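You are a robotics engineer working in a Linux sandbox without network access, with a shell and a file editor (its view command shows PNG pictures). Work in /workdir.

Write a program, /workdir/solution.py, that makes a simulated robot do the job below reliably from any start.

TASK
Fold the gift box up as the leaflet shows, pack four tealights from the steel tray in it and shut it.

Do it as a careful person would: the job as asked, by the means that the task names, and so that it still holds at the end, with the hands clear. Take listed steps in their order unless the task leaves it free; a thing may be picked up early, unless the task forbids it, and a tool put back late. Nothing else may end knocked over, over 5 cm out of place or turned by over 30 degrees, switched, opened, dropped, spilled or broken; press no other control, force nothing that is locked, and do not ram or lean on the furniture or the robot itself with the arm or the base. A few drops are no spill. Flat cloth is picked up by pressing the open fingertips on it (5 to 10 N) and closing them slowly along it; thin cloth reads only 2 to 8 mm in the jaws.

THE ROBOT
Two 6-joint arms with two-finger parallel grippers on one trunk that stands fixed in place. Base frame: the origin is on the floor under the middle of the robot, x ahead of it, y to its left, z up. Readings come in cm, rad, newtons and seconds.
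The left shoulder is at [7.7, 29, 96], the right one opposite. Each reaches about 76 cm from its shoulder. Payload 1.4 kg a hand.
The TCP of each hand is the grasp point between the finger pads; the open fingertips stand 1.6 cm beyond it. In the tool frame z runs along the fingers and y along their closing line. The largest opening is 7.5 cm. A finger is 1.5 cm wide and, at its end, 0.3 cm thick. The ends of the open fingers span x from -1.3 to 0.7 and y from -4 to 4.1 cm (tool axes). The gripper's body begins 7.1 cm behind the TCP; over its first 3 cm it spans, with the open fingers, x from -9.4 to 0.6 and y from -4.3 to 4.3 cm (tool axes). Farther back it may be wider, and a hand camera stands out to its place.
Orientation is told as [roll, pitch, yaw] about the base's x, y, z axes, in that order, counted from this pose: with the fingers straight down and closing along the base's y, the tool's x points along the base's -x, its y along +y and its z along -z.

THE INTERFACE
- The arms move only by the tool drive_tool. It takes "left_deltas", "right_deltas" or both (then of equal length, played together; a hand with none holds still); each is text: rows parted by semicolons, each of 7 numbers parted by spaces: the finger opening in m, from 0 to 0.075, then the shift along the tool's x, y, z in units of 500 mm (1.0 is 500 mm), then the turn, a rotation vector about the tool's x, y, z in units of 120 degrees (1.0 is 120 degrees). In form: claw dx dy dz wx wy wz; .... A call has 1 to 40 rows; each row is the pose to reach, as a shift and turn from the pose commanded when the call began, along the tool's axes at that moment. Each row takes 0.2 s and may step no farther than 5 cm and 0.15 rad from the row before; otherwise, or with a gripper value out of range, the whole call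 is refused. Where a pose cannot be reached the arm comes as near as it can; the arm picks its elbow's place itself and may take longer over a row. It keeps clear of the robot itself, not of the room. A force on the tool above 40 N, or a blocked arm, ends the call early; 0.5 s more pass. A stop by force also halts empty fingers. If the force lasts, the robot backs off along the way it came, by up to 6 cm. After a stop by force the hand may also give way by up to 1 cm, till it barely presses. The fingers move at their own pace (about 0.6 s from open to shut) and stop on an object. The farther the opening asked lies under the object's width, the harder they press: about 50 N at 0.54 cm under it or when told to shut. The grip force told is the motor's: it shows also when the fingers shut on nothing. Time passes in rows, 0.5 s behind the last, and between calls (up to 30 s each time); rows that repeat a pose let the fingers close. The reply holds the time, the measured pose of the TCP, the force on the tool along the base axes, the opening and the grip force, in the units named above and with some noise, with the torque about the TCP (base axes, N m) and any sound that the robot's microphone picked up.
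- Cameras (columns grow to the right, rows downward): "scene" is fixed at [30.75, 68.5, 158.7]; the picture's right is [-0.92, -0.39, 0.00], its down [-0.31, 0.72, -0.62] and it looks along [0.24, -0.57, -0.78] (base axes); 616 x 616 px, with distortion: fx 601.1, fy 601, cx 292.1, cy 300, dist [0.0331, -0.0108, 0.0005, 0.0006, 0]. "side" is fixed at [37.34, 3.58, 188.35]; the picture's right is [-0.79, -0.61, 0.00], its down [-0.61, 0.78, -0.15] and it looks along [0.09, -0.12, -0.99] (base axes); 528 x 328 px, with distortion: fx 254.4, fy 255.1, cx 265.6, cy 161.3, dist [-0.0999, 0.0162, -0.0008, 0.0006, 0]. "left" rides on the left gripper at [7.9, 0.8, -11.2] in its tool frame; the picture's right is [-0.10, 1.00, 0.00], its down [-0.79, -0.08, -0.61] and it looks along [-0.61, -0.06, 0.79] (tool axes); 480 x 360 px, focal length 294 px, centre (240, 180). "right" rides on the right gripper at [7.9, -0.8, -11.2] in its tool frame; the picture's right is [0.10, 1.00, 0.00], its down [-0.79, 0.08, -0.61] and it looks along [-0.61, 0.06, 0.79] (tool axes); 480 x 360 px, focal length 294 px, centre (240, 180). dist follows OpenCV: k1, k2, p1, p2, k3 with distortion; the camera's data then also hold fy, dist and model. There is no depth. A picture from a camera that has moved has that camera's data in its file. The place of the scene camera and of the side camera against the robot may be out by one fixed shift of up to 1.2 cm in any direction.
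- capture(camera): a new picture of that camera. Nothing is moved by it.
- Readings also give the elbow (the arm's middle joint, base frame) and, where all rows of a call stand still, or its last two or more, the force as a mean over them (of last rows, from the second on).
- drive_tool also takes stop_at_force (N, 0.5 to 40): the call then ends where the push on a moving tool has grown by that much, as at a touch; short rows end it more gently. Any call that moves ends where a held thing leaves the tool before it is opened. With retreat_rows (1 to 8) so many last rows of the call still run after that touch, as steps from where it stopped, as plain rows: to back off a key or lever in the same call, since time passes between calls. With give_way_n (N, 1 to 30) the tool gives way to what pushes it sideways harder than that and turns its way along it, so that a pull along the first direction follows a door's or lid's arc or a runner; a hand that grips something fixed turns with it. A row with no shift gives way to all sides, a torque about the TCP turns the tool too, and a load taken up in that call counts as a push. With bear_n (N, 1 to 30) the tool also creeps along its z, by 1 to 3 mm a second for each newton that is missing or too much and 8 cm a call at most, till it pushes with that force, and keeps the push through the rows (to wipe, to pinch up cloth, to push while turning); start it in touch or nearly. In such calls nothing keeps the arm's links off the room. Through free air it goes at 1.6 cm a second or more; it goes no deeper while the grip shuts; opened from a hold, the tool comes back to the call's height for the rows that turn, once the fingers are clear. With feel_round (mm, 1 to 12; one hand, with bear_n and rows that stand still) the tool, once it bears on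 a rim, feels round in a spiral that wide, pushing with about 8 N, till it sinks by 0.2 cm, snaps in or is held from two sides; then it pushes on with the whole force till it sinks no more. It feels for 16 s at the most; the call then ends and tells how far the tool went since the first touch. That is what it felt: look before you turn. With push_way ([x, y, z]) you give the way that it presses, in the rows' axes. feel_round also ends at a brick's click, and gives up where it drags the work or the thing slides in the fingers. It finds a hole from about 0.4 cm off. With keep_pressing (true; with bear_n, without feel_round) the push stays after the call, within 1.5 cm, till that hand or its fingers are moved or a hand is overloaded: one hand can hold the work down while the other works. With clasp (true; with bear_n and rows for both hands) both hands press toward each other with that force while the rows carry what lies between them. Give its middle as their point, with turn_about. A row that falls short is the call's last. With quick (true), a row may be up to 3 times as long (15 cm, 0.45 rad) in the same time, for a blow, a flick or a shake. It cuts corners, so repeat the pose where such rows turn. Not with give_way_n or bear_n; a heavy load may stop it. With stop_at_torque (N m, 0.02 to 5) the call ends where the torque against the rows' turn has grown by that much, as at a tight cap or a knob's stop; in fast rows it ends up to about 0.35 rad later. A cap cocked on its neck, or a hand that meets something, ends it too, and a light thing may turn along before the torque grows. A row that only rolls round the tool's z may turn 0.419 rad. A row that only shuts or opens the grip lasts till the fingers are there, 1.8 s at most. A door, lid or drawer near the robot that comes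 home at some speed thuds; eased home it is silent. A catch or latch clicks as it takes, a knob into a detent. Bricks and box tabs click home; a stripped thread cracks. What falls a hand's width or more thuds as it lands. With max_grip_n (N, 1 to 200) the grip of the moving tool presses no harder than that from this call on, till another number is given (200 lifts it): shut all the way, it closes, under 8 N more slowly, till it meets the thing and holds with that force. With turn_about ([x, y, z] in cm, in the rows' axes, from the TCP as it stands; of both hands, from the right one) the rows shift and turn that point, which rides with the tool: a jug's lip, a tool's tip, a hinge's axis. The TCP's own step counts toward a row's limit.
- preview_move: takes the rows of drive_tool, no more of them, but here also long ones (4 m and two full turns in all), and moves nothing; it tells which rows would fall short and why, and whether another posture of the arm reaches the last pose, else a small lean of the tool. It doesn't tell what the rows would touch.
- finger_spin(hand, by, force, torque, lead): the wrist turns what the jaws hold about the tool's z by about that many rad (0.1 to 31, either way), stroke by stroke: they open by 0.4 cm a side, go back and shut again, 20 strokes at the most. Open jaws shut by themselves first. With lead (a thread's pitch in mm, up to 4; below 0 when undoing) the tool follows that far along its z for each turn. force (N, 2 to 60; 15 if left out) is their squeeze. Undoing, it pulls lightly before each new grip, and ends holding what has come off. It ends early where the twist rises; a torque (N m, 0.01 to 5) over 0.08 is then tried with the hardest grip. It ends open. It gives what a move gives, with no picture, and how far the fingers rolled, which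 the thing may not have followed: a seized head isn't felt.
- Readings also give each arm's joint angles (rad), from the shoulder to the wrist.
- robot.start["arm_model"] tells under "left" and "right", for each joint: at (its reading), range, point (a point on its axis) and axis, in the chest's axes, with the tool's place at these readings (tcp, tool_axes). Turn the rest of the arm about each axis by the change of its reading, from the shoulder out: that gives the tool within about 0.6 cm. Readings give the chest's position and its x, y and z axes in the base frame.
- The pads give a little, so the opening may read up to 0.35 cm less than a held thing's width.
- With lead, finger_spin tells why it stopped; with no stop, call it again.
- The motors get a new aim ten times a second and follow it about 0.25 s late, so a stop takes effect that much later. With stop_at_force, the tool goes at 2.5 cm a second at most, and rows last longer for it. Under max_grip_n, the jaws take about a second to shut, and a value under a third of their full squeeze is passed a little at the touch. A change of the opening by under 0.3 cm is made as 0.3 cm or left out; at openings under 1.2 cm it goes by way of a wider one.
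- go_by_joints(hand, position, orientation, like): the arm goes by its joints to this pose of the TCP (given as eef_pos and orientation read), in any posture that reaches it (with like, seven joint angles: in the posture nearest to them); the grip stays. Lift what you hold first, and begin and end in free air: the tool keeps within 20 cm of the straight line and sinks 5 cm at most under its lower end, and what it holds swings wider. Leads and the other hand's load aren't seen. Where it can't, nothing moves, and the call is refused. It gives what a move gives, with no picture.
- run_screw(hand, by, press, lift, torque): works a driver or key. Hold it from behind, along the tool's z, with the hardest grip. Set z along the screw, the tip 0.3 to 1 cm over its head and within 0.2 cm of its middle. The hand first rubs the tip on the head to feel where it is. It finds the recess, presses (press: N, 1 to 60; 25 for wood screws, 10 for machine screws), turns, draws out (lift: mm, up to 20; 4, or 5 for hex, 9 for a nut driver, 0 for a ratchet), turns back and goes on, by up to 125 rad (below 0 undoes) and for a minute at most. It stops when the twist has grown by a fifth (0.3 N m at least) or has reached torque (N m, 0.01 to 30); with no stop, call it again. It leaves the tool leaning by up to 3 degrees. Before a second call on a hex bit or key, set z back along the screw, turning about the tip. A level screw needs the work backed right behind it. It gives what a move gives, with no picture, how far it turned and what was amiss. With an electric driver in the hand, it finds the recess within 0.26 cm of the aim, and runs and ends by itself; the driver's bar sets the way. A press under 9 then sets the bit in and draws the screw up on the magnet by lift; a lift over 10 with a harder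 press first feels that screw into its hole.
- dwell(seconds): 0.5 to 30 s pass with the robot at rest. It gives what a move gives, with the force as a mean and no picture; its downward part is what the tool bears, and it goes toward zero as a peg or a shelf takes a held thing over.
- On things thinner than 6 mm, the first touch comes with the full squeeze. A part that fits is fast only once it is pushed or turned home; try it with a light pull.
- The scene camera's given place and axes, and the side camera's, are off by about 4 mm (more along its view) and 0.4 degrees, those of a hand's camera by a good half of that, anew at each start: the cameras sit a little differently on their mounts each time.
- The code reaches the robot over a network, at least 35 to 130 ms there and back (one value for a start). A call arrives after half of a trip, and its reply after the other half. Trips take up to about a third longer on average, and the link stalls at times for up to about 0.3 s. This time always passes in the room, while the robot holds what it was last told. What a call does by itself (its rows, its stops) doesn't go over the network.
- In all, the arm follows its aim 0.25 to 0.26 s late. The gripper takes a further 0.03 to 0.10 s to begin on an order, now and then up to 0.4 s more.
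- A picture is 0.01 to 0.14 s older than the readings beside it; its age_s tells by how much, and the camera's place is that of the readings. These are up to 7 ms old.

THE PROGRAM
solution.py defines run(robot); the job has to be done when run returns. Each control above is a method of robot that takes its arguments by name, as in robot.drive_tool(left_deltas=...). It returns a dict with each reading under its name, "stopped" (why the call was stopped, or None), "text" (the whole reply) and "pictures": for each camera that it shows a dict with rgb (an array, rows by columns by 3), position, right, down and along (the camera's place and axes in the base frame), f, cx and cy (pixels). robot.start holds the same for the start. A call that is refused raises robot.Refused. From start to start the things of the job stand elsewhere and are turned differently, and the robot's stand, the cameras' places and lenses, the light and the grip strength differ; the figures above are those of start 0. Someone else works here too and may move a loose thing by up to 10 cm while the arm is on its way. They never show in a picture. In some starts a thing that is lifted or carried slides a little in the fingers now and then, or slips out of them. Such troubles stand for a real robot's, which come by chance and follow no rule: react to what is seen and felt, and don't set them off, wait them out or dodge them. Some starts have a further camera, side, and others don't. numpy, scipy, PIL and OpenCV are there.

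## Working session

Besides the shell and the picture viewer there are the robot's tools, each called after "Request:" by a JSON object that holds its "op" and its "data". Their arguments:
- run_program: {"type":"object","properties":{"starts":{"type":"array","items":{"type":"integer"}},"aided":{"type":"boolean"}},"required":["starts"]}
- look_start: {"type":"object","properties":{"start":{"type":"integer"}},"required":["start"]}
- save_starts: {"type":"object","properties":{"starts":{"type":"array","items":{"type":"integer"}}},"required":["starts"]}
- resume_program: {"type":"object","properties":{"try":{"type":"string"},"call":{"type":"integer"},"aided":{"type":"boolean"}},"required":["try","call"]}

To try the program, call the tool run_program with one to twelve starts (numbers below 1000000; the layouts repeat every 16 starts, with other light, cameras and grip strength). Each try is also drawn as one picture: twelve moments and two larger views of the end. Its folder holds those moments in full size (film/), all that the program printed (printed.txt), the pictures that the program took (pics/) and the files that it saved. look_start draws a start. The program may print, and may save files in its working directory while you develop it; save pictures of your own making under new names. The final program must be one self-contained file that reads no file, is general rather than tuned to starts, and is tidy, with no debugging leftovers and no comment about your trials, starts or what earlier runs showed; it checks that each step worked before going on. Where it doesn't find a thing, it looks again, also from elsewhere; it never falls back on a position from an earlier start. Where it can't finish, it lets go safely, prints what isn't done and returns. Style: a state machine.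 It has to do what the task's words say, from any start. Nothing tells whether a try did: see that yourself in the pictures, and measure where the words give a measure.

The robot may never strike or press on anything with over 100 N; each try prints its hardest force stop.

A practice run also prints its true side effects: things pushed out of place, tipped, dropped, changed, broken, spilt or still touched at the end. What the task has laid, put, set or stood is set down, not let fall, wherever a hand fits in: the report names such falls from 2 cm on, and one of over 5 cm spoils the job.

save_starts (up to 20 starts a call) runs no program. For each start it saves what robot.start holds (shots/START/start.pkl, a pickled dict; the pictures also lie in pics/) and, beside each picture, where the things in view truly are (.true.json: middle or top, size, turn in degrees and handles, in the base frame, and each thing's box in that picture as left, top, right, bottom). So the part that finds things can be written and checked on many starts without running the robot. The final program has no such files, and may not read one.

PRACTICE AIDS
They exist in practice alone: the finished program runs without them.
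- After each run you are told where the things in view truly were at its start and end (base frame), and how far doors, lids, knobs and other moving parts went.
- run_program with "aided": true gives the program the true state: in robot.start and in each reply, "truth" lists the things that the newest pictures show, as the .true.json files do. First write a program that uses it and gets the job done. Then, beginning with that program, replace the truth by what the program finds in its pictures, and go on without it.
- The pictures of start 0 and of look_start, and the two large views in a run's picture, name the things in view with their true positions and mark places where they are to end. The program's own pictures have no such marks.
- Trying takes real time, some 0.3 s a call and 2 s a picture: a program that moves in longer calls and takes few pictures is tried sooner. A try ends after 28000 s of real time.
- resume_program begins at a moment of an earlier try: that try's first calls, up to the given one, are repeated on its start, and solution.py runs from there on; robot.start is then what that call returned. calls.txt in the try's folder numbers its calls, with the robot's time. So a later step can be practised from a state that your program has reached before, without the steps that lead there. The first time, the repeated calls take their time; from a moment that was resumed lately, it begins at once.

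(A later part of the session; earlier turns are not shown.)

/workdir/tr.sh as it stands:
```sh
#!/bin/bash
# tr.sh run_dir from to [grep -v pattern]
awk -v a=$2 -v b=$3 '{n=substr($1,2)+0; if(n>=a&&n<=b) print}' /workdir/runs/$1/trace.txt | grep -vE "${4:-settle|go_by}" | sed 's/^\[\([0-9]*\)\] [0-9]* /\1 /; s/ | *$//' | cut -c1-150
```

```bash
cd /workdir && ./tr.sh 072_start2 32 95; echo; ./tr.sh 072_start8 32 62 'settle|go_by|release'; echo; ./tr.sh 072_start8 161 185 'settle|go_by|release'
```

```text
32 raise_side/fold_up l 8.8,0.0,8.5 err -0.4,0.0,-0.0 g7.5 N0 F2
34 nick/pd l 9.8,0.1,1.1 err -0.3,0.1,-0.1 g7.5 N0 F4
37 nick/pd l 10.1,-0.1,0.1 err -0.0,-0.2,0.6 g7.5 N0 F13
38 nick l 10.5,-0.1,0.0 err 0.5,-0.1,0.1 g5.2 N12 F19 |  | 32.9 18.7 7
39 nick l 9.5,-0.3,1.4 err -0.4,-0.3,-0.2 g3.8 N0 F16 | s+=5
40 nick/release l 10.0,-0.3,8.7 err 0.9,-0.3,0.2 g7.5 N0 F6
42 nick/pd l 10.2,-0.2,1.4 err 0.1,-0.2,0.2 g7.5 N0 F3
44 nick/pd l 10.2,-0.2,0.0 err 0.1,-0.2,0.5 g7.5 N0 F11
45 nick l 10.8,-0.3,-0.1 err 0.6,-0.3,0.1 g5.6 N9 F18 |  | 33.2 18.6 7
46 nick l 9.9,-0.5,1.4 err -0.2,-0.5,-0.2 g3.9 N0 F13 | s+=10 | 32.8 18.6 6
47 nick/release l 10.1,-0.3,8.6 err 1.0,-0.3,0.1 g7.3 N0 F6 |  | 32.8 18.5 6
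49 pinch/pd l 9.9,-0.1,1.9 err -0.1,-0.1,0.1 g7.3 N0 F3
50 pinch/pd l 9.8,-0.1,-0.1 err -0.2,-0.1,0.4 g7.3 N0 F13
51 pinch l 9.8,-0.2,-0.0 err 0.2,-0.2,0.0 g6.9 N9 F15 | s+=12
52 pinch l 8.8,-0.3,1.7 err 0.2,-0.3,0.2 g5.3 N1 F14 | s+=53 | 32.3 18.5 6
53 pinch/release l 10.1,-0.4,8.6 err 1.0,-0.4,0.1 g7.5 N0 F5 | s+=23 | 32.2 18.4 6
55 pinch/pd l 9.4,0.0,3.2 err -0.3,0.0,0.1 g7.5 N0 F1
58 pinch/pd l 9.7,0.0,0.1 err -0.0,0.0,0.4 g7.5 N0 F12 |  | 32.1 18.4 6
59 pinch l 9.4,-0.0,0.1 err 0.1,-0.0,-0.0 g6.7 N7 F15 |  | 32.2 18.4 6
60 pinch l 8.3,0.0,1.6 err 0.1,0.0,0.1 g5.0 N0 F20 | s+=60 | 31.4 18.3 5
61 pinch/release l 9.0,0.1,8.4 err -0.1,0.1,-0.1 g7.5 N0 F6 | s+=28 | 31.4 18.2 5
63 pinch/pd l 9.3,0.3,3.7 err -0.2,0.3,0.0 g7.5 N0 F2
66 pinch/pd l 9.4,0.1,0.1 err -0.1,0.1,0.4 g7.5 N0 F13
67 pinch l 7.5,-0.1,1.5 err 1.3,-0.1,1.0 g4.3 N9 F22 | s+=60 | 30.0 18.2 3
68 pinch/release l 9.6,-0.1,8.7 err 0.4,-0.1,0.2 g7.5 N0 F5 | s+=29 | 29.8 18.0 3
70 pinch/pd l 9.0,0.2,3.9 err -0.4,0.2,0.1 g7.5 N0 F3
73 pinch/pd l 9.3,0.1,0.1 err -0.2,0.1,0.4 g7.5 N0 F12
74 pinch l 7.4,0.0,1.5 err 1.3,0.0,1.1 g4.1 N7 F23 | s+=65 | 28.2 17.9 1
75 pinch/release l 10.1,-0.4,8.6 err 1.0,-0.4,0.1 g7.3 N0 F4 | s+=33 | 27.9 17.7 0
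77 pinch/pd l 8.7,0.0,4.0 err -0.5,0.0,-0.1 g7.3 N0 F3
80 pinch/pd l 9.1,0.0,0.1 err -0.1,0.0,0.4 g7.3 N0 F14
81 pinch l 7.2,0.0,1.4 err 1.2,0.0,1.0 g3.9 N10 F24 | s+=72 | 26.1 17.7 -2
82 pinch/release l 9.2,0.1,8.6 err 0.0,0.1,0.1 g7.5 N0 F5 | s+=37 | 25.7 17.5 -2
84 pinch/pd l 8.8,0.2,4.4 err -0.2,0.2,0.0 g7.5 N0 F3
86 pinch/pd l 8.7,0.1,0.1 err -0.3,0.1,0.4 g7.5 N0 F12
87 pinch l 6.9,0.1,1.2 err 1.4,0.1,0.8 g3.8 N12 F21 | s+=66 | 24.0 17.6 -4
88 pinch/release l 10.2,-0.3,8.6 err 1.1,-0.3,0.1 g7.5 N0 F3 | s+=37 | 23.7 17.5 -5
90 pinch/pd l 8.7,-0.0,4.2 err -0.5,-0.0,-0.1 g7.5 N0 F3
93 pinch/pd l 8.9,-0.0,0.1 err -0.2,-0.0,0.4 g7.5 N0 F15
94 pinch l 7.7,-0.3,1.5 err 1.8,-0.3,0.9 g4.1 N2 F3 | s+=66 | 21.7 17.7 -7
95 recover/let_go l 8.3,-0.4,2.1 err 0.7,-0.1,0.6 g6.1 N0 F2 | s+=37 | 21.6 17.6 -7

33 nick/pd l 10.6,-0.1,1.0 err 0.6,-0.1,-0.1 g7.5 N0 F2
36 nick/pd l 10.3,-0.2,0.0 err 0.2,-0.2,0.6 g7.5 N0 F11
37 nick l 11.2,-0.2,-0.0 err 0.9,-0.2,0.1 g4.8 N3 F21 |  | 49.5 36.1 -157
38 nick l 10.4,-0.3,1.3 err -0.2,-0.3,-0.0 g3.6 N0 F17 |  | 49.4 36.0 -157
41 nick/pd l 10.9,0.0,0.9 err 0.8,0.0,-0.2 g7.5 N0 F2
44 nick/pd l 10.4,-0.1,0.0 err 0.3,-0.1,0.6 g7.5 N0 F14
45 nick l 11.3,-0.1,-0.1 err 0.9,-0.1,0.1 g4.8 N3 F20 |  | 49.0 35.9 -157
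46 nick l 10.5,-0.2,1.5 err -0.2,-0.2,0.1 g3.9 N0 F19 |  | 48.9 35.8 -157
49 nick/pd l 10.9,-0.2,1.1 err 0.8,-0.2,-0.1 g7.5 N0 F3
51 nick/pd l 10.4,-0.2,0.0 err 0.3,-0.2,0.6 g7.5 N0 F13
52 nick l 11.2,-0.2,-0.1 err 0.9,-0.2,0.1 g4.8 N2 F21 |  | 48.6 35.7 -156
53 nick l 10.4,-0.4,1.3 err -0.3,-0.4,-0.0 g3.8 N0 F18 |  | 48.5 35.7 -157
56 nick/pd l 10.7,-0.1,1.2 err 0.6,-0.1,0.0 g7.5 N0 F3
59 nick/pd l 10.5,-0.1,0.0 err 0.5,-0.1,0.5 g7.5 N0 F17 |  | 47.6 35.4 -156
60 nick l 10.9,-0.2,-0.3 err 0.3,-0.2,-0.1 g6.9 N10 F21 |  | 47.2 35.3 -156
61 nick l 9.0,-0.3,1.3 err -1.1,-0.3,-0.6 g3.7 N0 F17 |  | 47.0 35.2 -156

163 pinch/pd l -9.8,0.1,-0.0 err 0.1,0.1,0.4 g7.5 N0 F10
164 pinch l -9.5,0.2,-0.0 err -0.1,0.2,-0.0 g6.4 N6 F16
165 pinch l -8.7,0.3,1.3 err -0.3,0.3,-0.1 g4.9 N0 F13 | s-=16 | 41.4 22.4 -179
168 pinch/pd l -9.4,-0.1,3.2 err 0.5,-0.1,0.4 g7.5 N0 F2
171 pinch/pd l -9.6,0.0,-0.0 err 0.3,0.0,0.3 g7.5 N0 F11
172 pinch l -9.2,0.1,-0.1 err 0.0,0.1,-0.0 g6.5 N8 F16 |  | 41.5 22.4 -179
173 pinch l -8.4,0.2,1.2 err -0.2,0.2,-0.1 g5.1 N0 F13 |  | 40.7 22.2 -179
176 pinch/pd l -9.3,0.2,3.2 err 0.5,0.2,0.4 g7.2 N0 F2
179 pinch/pd l -9.6,0.1,-0.1 err 0.2,0.1,0.3 g7.2 N0 F11
180 pinch l -9.4,0.2,-0.1 err -0.1,0.2,-0.0 g6.4 N6 F16 |  | 40.9 22.2 -179
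181 pinch l -8.7,0.3,1.2 err -0.3,0.3,-0.1 g4.9 N0 F12 |  | 40.1 22.1 -179
184 pinch/pd l -9.5,0.1,3.2 err 0.3,0.1,0.3 g7.5 N0 F2
```

```bash
cd /workdir && wc -l src/*.py dev.py && cat src/f_folding.py
```

```text
  173 src/a_geometry.py
  122 src/b_box.py
  231 src/c_pictures.py
  243 src/d_belief.py
  299 src/e_arms.py
  397 src/f_folding.py
  231 src/g_packing.py
  254 src/h_job.py
  117 dev.py
 2067 total


# ---------------------------------------------------------------- deeds of the hands

PRESS = 17  # with which the inner finger holds the card down


def side_of(hinge):
    return 1 if hinge.endswith("+") else -1


def raised(stop, height, speed=2.5):
    return Stop(shift(z=height) @ stop.tip, stop.gap, speed=speed)


def backed_off(stop, distance, speed=2.5):
    return Stop(stop.tip @ shift(z=-distance), stop.gap, speed=speed)


def clearance(spheres, others):
    distances = np.linalg.norm(spheres[0][:, None] - others[0], axis=2)
    return (distances - spheres[1][:, None] - others[1]).min()


class Hands(Body):
    """What the hands can do to the card, the tray and the tealights."""

    HOVER = (-1, 8.5)  # over a crease: clear of a standing wall, and near enough to see it well

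    def __init__(self, robot):
        super().__init__(robot)
        self.parked, self.holding = set(), set()
        self.work_place = self.tray = self.tray_home = None

    # -- getting about

    def look(self, hand):
        """Bring the belief up to date with the hand's camera. Returns the picture."""
        view = self.view(hand)
        if not self.belief.see(view):
            raise Lost("the box is not where it was")
        if self.work_place is not None and not self.box_is_at(self.work_place):
            raise Failed("the box has left its place")
        return view

    def box_is_at(self, place):
        distance, angle = apart(self.belief.box, place)
        return distance < 3.5 and np.degrees(angle) < 10

    def rise(self, hand):
        arm = self.arms[hand]
        tops = [apply(m, PANELS[name].corners)[:, 2].max() for name, m in self.belief.poses().items()]
        lack = max(self.belief.table + 11, max(tops) + 4) - arm.aimed_tip[2, 3]
        self.holding.discard(hand)
        if lack > 1:
            self.move(hand, Stop(arm.aimed_tip), Stop(shift(z=lack) @ arm.aimed_tip))

    def park(self, hand):
        if hand not in self.parked:
            self.rise(hand)
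            aside = 42 if hand == "left" else -35
            self.swing(hand, pose(attitude(0), (30, aside, self.belief.table + 24)))
            self.parked.add(hand)

    def approach(self, hand, tip, gap=None):
        """Bring a hand over its work; the other one makes way, unless it holds the box."""
        for other in set(HANDS) - {hand} - self.holding:
            self.park(other)
        self.rise(hand)
        self.parked.discard(hand)
        self.swing(hand, tip)
        if gap is not None:
            self.move(hand, Stop(tip, gap), max_grip_n=200)

    def let_go(self, hand):
        arm = self.arms[hand]
        if hand not in self.parked:
            arm.extra, arm.gap = np.zeros(6), arm.opening
            self.move(hand, Stop(arm.tip, min(7.5, arm.opening + 2), speed=1))
            self.rise(hand)

    # -- raising a panel with one hand

    def press_down(self, cut, foot, length, angle, lean):
        """Set the inner finger on the card, at most `foot` inside the crease, and the outer one
        beyond the panel's edge. Returns where the inner one has come to stand."""
        hand = cut.arm.hand
        foot = min(foot, 6.6 - length * cos(angle))
        self.move(hand, cut.stop((foot, length * sin(angle) + 1.3), lean, INNER, 7.5, speed=2))
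        self.settle(hand)
        self.move(hand, cut.stop((foot, -0.4), lean, INNER, 7.5, speed=0.8),
                  cut.stop((foot, -0.4), lean, INNER, 7.5, (0, -10), 1, share=0.5))
        return cut.where(INNER)

    def release(self, cut, lean):
        """Open, so that the panel springs back, and draw the hand out."""
        arm, foot = cut.arm, cut.where(INNER)
        arm.gap = arm.opening
        free = cut.stop(foot + (0, 0.6), max(lean, -15), INNER, 7, speed=1)
        self.move(arm.hand, cut.stop(foot, lean, INNER, arm.gap, (0, -6), 1),
                  cut.stop(foot, lean, INNER, 7, (0, -4), 0.6), free, backed_off(free, 5),
                  cut.stop(self.HOVER, gap=7.5), max_grip_n=200)

    def nick(self, cut, length):
        """Start a crease in a panel that lies flat. With the hand's weight on the outer finger,
        the inner one draws the panel's edge up to it; then the hand tilts and lifts that edge.
        Returns whether the edge stayed on the finger."""
        arm, push = cut.arm, (0, -PRESS - 3)
        foot = self.press_down(cut, 7, length, 0, 2)
        self.move(arm.hand, cut.stop(foot, 4.5, INNER, 7.5, push, 1, share=0.3),
                  *[cut.stop(foot, 4.5, INNER, 7.5, push, 1, length - 0.1, 0.3)] * 6, max_grip_n=11)
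        foot, gap = cut.where(INNER), arm.opening
        self.move(arm.hand, *[cut.stop(foot, lean, INNER, gap + 0.01 * lean, (0, -PRESS), 0.6, length - 1)
                              for lean in (2, -4, -12, -20, -28, -36)])
        kept = arm.opening > length - 0.8
        self.release(cut, -36)
        return kept

    def pinch(self, cut, length, angle, end=None):
        """The inner finger holds the card down; the outer one takes the raised edge along as the
        hand tilts. Closing then folds the panel on, to `end`."""
        arm, push, lean = cut.arm, (0, -PRESS), np.interp(angle, (7, 20), (1, -1.5))
        foot = self.press_down(cut, 7 if end is None else 3.4, length, angle, lean)
        inside, reach = foot[0], length * cos(angle)
        stops = [cut.stop(foot, lean, INNER, 7.5, push, 1)]
        if angle < 28:
            self.move(arm.hand, *stops, *[cut.stop(foot, lean, INNER, inside + reach, push, 1,
                                                   inside + reach - 1.2)] * 5, max_grip_n=8)
            foot, inside, stops = cut.where(INNER), arm.opening - reach, []
        way, overlap = [], length * sin(angle) - 0.2 + (inside + reach) * sin(lean)
        for fold in np.arange(angle, 120, 5):
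            edge = np.array([inside + length * cos(fold), length * sin(fold) - 0.2])
            chord = np.linalg.norm(edge)
            tilt = azimuth(edge) - np.degrees(np.arcsin(overlap / chord))
            if tilt > (36 if end is None or end > 120 else 27):
                break
            way.append((tilt, np.sqrt(chord ** 2 - overlap ** 2) - 0.2 - 0.008 * tilt))
            if fold - tilt > 65:
                break
        tilt, gap = way[-1]
        if end is not None:
            least = max(1.4, inside * cos(tilt) + length * cos(end - tilt))
            way += [(tilt, g) for g in np.linspace(gap, min(gap, least), 6)[1:]]
        stops += [cut.stop(foot, -t, INNER, g, push, 0.6, g - 0.2) for t, g in way]
        self.move(arm.hand, *stops, max_grip_n=9)
        self.release(cut, -tilt)

    def flatten(self, cut, length, angle, least, seconds):
        """Lay a standing panel over on the card, so that it springs back to about upright."""
        foot = self.press_down(cut, 4.8, length, angle, 0)
        start = foot[0] + length * cos(angle - 5)
        stops = [cut.stop(foot, -tilt, INNER, gap, (push, -PRESS - push / 2), 0.6) for tilt, gap, push in zip(
            (5, 19, 32, 34, 34), np.linspace(start, least, 5), (0, 0, 2, 6, 8))]
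        self.move(cut.arm.hand, cut.stop(foot, 0, INNER, 7.5, (0, -PRESS), 1), *stops, max_grip_n=25)
        self.wait(seconds)
        self.release(cut, -34)

    def fold_up(self, cut, length, enough, seconds=None):
        """Pinch a panel, round after round, until it stays at `enough`. Card springs back, so
        the last round lays it over for some `seconds`; without that the crease keeps its spring."""
        hand, hinge, belief, least = cut.arm.hand, cut.hinge, self.belief, 1.5
        self.approach(hand, cut.stop((-1, 14)).tip)
        self.look(hand)
        self.move(hand, cut.stop(self.HOVER, gap=7.5))
        self.look(hand)
        for _ in range(10):
            angle = belief.angles[hinge]
            if angle >= enough:
                break
            belief.loosen(2, *[name for name in HINGES if PANELS[name].parent == hinge])
            if angle < 7:
                belief.expect_fold(hinge, 14)
                if not self.nick(cut, length):
                    belief.guesses.insert(0, {hinge: angle})
            elif angle < 22:
                belief.expect_fold(hinge, 30, angle)
                self.pinch(cut, length, angle)
            elif seconds is None:
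                belief.expect_fold(hinge, 50, angle)
                self.pinch(cut, length, angle, end=100)
            elif angle < 52:
                belief.expect_fold(hinge, 68, angle)
                self.pinch(cut, length, angle, end=135)
            else:
                belief.expect_fold(hinge, 87, angle)
                self.flatten(cut, length, angle, least, seconds)
                least, seconds = 1.2, seconds + 4
            self.look(hand)
        if belief.angles[hinge] < enough:
            raise Failed(f"the {hinge} does not stay up")

    def right_wall(self, hand, hinge):
        """Push a side wall that has sagged outward back past the upright."""
        cut = Section(self.arms[hand], hinge, -2, [(2, 0)])
        edge = -WALL * cos(min(90, self.belief.angles[hinge]))

        def stop(x, z, speed=2.5):
            return cut.stop((x, z), 0, OUTER, 4, speed=speed)

        self.approach(hand, stop(edge - 1.5, 11).tip, 4)
        self.belief.expect_fold(hinge, 85)
        self.move(hand, stop(edge - 1.5, 7), stop(edge - 1.5, 3.2), stop(edge - 0.5, 3.2))
        self.trace(hand, [stop(-0.2, 3.2, 1)], [stop(0.5, 3.2, 1)])
        self.wait(5)
        self.move(hand, stop(-1.7, 3.2, 1), stop(-1.7, 10))
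        self.look(hand)

    # -- moving and holding the box

    def carry(self, goal):
        """Take the box by a standing side wall and slide it to a place."""
        belief = self.belief

        def cost(cut):
            there = goal @ inverse(belief.box) @ cut.stop((0, 1.8)).tip
            return cut.awkwardness + cut.arm.awkwardness(there) + 0.05 * abs(cut.along - 2)

        cut = min((Section(arm, hinge, along, [(0, 0)]) for arm in self.arms.values()
                   for hinge in ("side+", "side-") if belief.angles[hinge] > 50
                   for along in (-4, 0, 4)), key=cost)
        hand, arm = cut.arm.hand, cut.arm
        self.approach(hand, cut.stop((0, 10)).tip, 4)
        self.look(hand)
        lean = 90 - belief.angles[cut.hinge]
        point = on_panels([90 - lean], [1.7], 0)
        grasp = cut.stop(point, lean, gap=4, speed=1.5)
        self.move(hand, raised(grasp, 7), backed_off(grasp, 4), grasp)
        self.settle(hand)
        self.grip(hand, 0, 40)
        if arm.opening > 0.8:
            raise Failed("the side wall is not between the fingers")
        held, end = inverse(arm.tip) @ belief.box, Stop(goal @ inverse(belief.box) @ grasp.tip, 0)
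        try:
            self.move(hand, raised(Stop(grasp.tip), 0.3), raised(end, 0.3, 1.5), end, through=False)
            self.settle(hand)
        finally:
            belief.expect_box(arm.tip @ held, 1.0, 4)
            belief.loosen(3, cut.hinge)
        self.move(hand, Stop(end.tip, 4), Stop(end.tip, 4), raised(Stop(end.tip), 9))
        self.look(hand)

    def hold_floor(self, hand, busy):
        """Press the floor down with shut fingers, leaning away from the other hand's `busy` poses."""
        arm, belief = self.arms[hand], self.belief
        other = next(a for a in self.arms.values() if a is not arm)
        taken = [np.concatenate(part) for part in zip(
            *[arm_spheres(other.chain, other.posture(tip)[0]) for tip in busy])]
        card = np.vstack([apply(m, PANELS[name].samples) for name, m in belief.poses().items()])
        card = card[card[:, 2] > belief.table + 1]
        choices = []
        for x, roll, toward, lean in product((-3, 0, 3), (-90, -45, 0, 45, 90), range(-60, 61, 30), (20, 35)):
            point = apply(belief.box, (x, 6, 0.2))
            tip = pose(attitude(arm.bearing(point) + roll, lean, toward - roll), point)
            q, shortfall = arm.posture(tip)
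            centres, radii = arm_spheres(arm.chain, q)
            room = min(clearance((centres[1:], radii[1:]), (card, 0)),
                       (centres[3:, 2] - radii[3:]).min() - belief.table)
            choices.append((min(clearance((centres, radii), taken), 4) + 2 * min(room, 1.5)
                            - 5 * shortfall - 0.02 * lean - 0.005 * abs(roll), inverse(belief.box) @ tip))
        grasp = max(choices, key=lambda choice: choice[0])[1]
        self.approach(hand, shift(z=11) @ belief.box @ grasp, 0)
        self.look(hand)
        tip = belief.box @ grasp
        self.move(hand, Stop(shift(z=8) @ tip), Stop(shift(z=2) @ tip), Stop(tip, speed=1),
                  Stop(tip, force=(0, 0, -22)))
        self.holding.add(hand)

    def hold_front(self, hand):
        """Take the rolled front wall between the fingers."""
        cut = Section(self.arms[hand], "front")
        self.approach(hand, cut.stop((0.33, 10)).tip, 4)
        self.look(hand)
        self.move(hand, cut.stop((0.33, 8), gap=4), cut.stop((0.33, 1.5), gap=4))
        self.settle(hand)
        grasp = cut.stop((0.33, 1.5))
        self.move(hand, grasp, grasp, cut.stop((0.33, 1.5), force=(0, -5)), max_grip_n=30)
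        self.belief.expect_shift(0.3, 1.5)
        self.holding.add(hand)

    # -- the ears

    def ear_stop(self, arm, hinge, fold, off=0.0):
        """A fingertip low on an ear's outer face, where the side wall bears the push best."""
        belief, side, end = self.belief, side_of(hinge), -1 if "front" in hinge else 1
        ear = panel_poses(belief.box, {**belief.angles, hinge: fold})[hinge]
        length = np.ptp(PANELS[hinge].corners[:, 1])
        point = apply(ear, (side * (HALF_WIDTH + 1), end * (EAR_CREASE + 0.7 * length), -off))
        point[2] = belief.table + 1.2
        outward, away, bearing = azimuth(-ear[:3, 2]), azimuth(end * belief.box[:3, 1]), arm.bearing(point)
        wanted = wrap(away - bearing) + (wrap(outward - away) if fold > 90 else 0)
        yaw = bearing + np.clip(wanted, -108, 108)
        lean = np.interp(fold, (110, 135), (0, 22)) * sin(min(90, 1.5 * abs(bearing + wanted - yaw)))
        gap = np.interp(fold, (100, 120), (4, 0))
        finger = np.sign(side * belief.box[:3, 0] @ attitude(away)[:, 1])
        return Stop(pose(attitude(yaw, lean, outward + 180 - yaw), point) @ shift(-0.7, -finger * gap / 2),
                    gap, speed=1.5)

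    def fold_ear(self, hand, hinge, enough):
        """Sweep an ear inward, far past its place, until it stays at `enough`."""
        arm, belief = self.arms[hand], self.belief

        def stop(fold, off=0.0):
            return self.ear_stop(arm, hinge, fold, off)

        self.approach(hand, raised(stop(belief.angles[hinge], 1.5), 10).tip, 4)
        self.look(hand)
        for end in (155, 162, 166):
            angle = belief.angles[hinge]
            if angle >= enough:
                return
            belief.expect_fold(hinge, 80, angle)
            belief.loosen(6, PANELS[hinge].parent)
            self.move(hand, raised(stop(angle, 1.5), 8), raised(stop(angle, 1.5), 5), stop(angle, 1.5))
            self.settle(hand)
            folds = [fold for fold in (15, 40, 65, 90, 112, 134, end) if fold > angle + 5]
            self.trace(hand, *[[stop(fold - 10), stop(fold)] for fold in folds], [stop(end)])
            self.wait(2)
            self.move(hand, stop(end - 20), stop(115), stop(95), raised(stop(95), 9))
            self.look(hand)
        if belief.angles[hinge] < enough:
            raise Failed(f"the {hinge} does not stay in")

    # -- the double front wall

    # Pairs of the front wall's angle and the roll over its rim, as the three creases share them
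    # when the inner wall is pushed near its end.
    ROLL_WAY = ((15, 10), (30, 14), (46, 20), (62, 28), (74, 38), (78, 55), (79, 75), (81, 95),
                (83, 113), (85, 130))

    def front_angles(self):
        angles = self.belief.angles
        return angles["front"], angles["rim"] + angles["inner"]

    def expect_front(self, *pairs):
        self.belief.guesses = [{"front": front, "rim": 0.5 * roll, "inner": 0.5 * roll} for front, roll in pairs]
        self.belief.loosen(5, "front ear+", "front ear-", "side+", "side-")
        self.belief.expect_shift(0.4, 1.5)

    def sweep_stop(self, cut, front, roll):
        lean = np.interp(front + roll, (150, 200), (55, 30))
        return cut.stop(on_inner_wall(front, roll, 3.5), lean, OUTER, 7.5, 1.5 * heading(front + roll + 90), 1.5)

    def sweep_front(self, hand):
        """Kink the inner wall's end up, slide a finger under it and sweep the whole front up and over."""
        arm = self.arms[hand]
        cut = Section(arm, "rim")
        self.approach(hand, cut.stop((-1, 11)).tip, 7.5)
        self.look(hand)
        if sum(self.front_angles()) < 10:
            self.expect_front((0, 5))
            if not any(self.nick(cut, RIM + INNER_WALL) for _ in range(3)):
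                raise Failed("the inner wall's edge slips off the finger")
            self.look(hand)
        cut.hinge = "front"

        def under(x, z, force=(0, 0), speed=1.0):
            return cut.stop((x, z), 55, OUTER, 7.5, force, speed)

        self.expect_front((47, 50), (47, 15), (0, 5), (25, 25), (70, 60), (55, 85))
        self.move(hand, under(-12.5, 5, speed=3), under(-11.5, 1.2, speed=1.5))
        self.settle(hand)
        self.move(hand, under(-11.5, 0.25, (0, -4)))
        self.trace(hand, [under(-9.5, 0.25, (2, -4))], [under(-8.4, 0.25, (2, -4))], limit=3)
        self.trace(hand, *[[self.sweep_stop(cut, *pair)] for pair in self.ROLL_WAY[:-1]], limit=5)
        self.wait(3)
        self.move(hand, cut.stop(on_inner_wall(75, 75, 3.5), 45, OUTER, 7.5, speed=1.5),
                  cut.stop(on_inner_wall(55, 50, 3.5, 2), 45, OUTER, 7.5), cut.stop((-5, 14), gap=7.5))
        self.look(hand)

    def tuck_front(self, hand):
        """Roll the inner wall down with one finger while the other backs the front wall,
        then squeeze the two walls together at their feet, so that the tabs take."""
        cut = Section(self.arms[hand], "front")
        self.approach(hand, cut.stop((-5, 14)).tip, 5)
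        self.look(hand)
        start = self.front_angles()

        def astride(front, roll, off=0.2, push=2.0):
            lean = np.interp(roll, (55, 80, 97, 113, 130), (50, 40, 30, 20, 12))
            point, outward = on_inner_wall(front, roll, 3.6, off), heading(front - 90)
            gap = ((point - [0, CARD / 2]) @ outward - CARD / 2) / (outward @ [cos(lean), sin(lean)])
            gap = np.clip(gap, 4.5 if roll < 95 else 3.3, 7.5)
            return cut.stop(point, lean, INNER, gap, push * heading(min(front + roll + 100, 265)), 1 if push else 2)

        def at_foot(z, gap, force, lean=0, x=-0.1):
            return cut.stop((x, z), lean, OUTER, gap, force, 1)

        self.expect_front((90, 180), (53, 86), (70, 60), (50, 50), (70, 115), start)
        self.move(hand, astride(*start, 3, 0), astride(*start, 1, 0))
        self.settle(hand)
        self.trace(hand, *[[astride(*pair)] for pair in self.ROLL_WAY if pair[1] > min(start[1] + 5, 110)],
                   *[[at_foot(z, 3.3, (0, -2), 5, -0.3)] for z in (1.8, 0.9, 0.3, 0.2)], limit=6.5)
        for gap in (2.4, 1.8, 1.2, 0):
            self.move(hand, *[at_foot(0.35, gap, (1, -1))] * 2)
        self.trace(hand, *[[at_foot(0.35, 0, (2, 0), x=0.4)]] * 2, limit=6)
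        self.move(hand, cut.stop((0.4, 1), gap=3, speed=1.5), cut.stop((0.4, 11), gap=3))
        self.look(hand)
```

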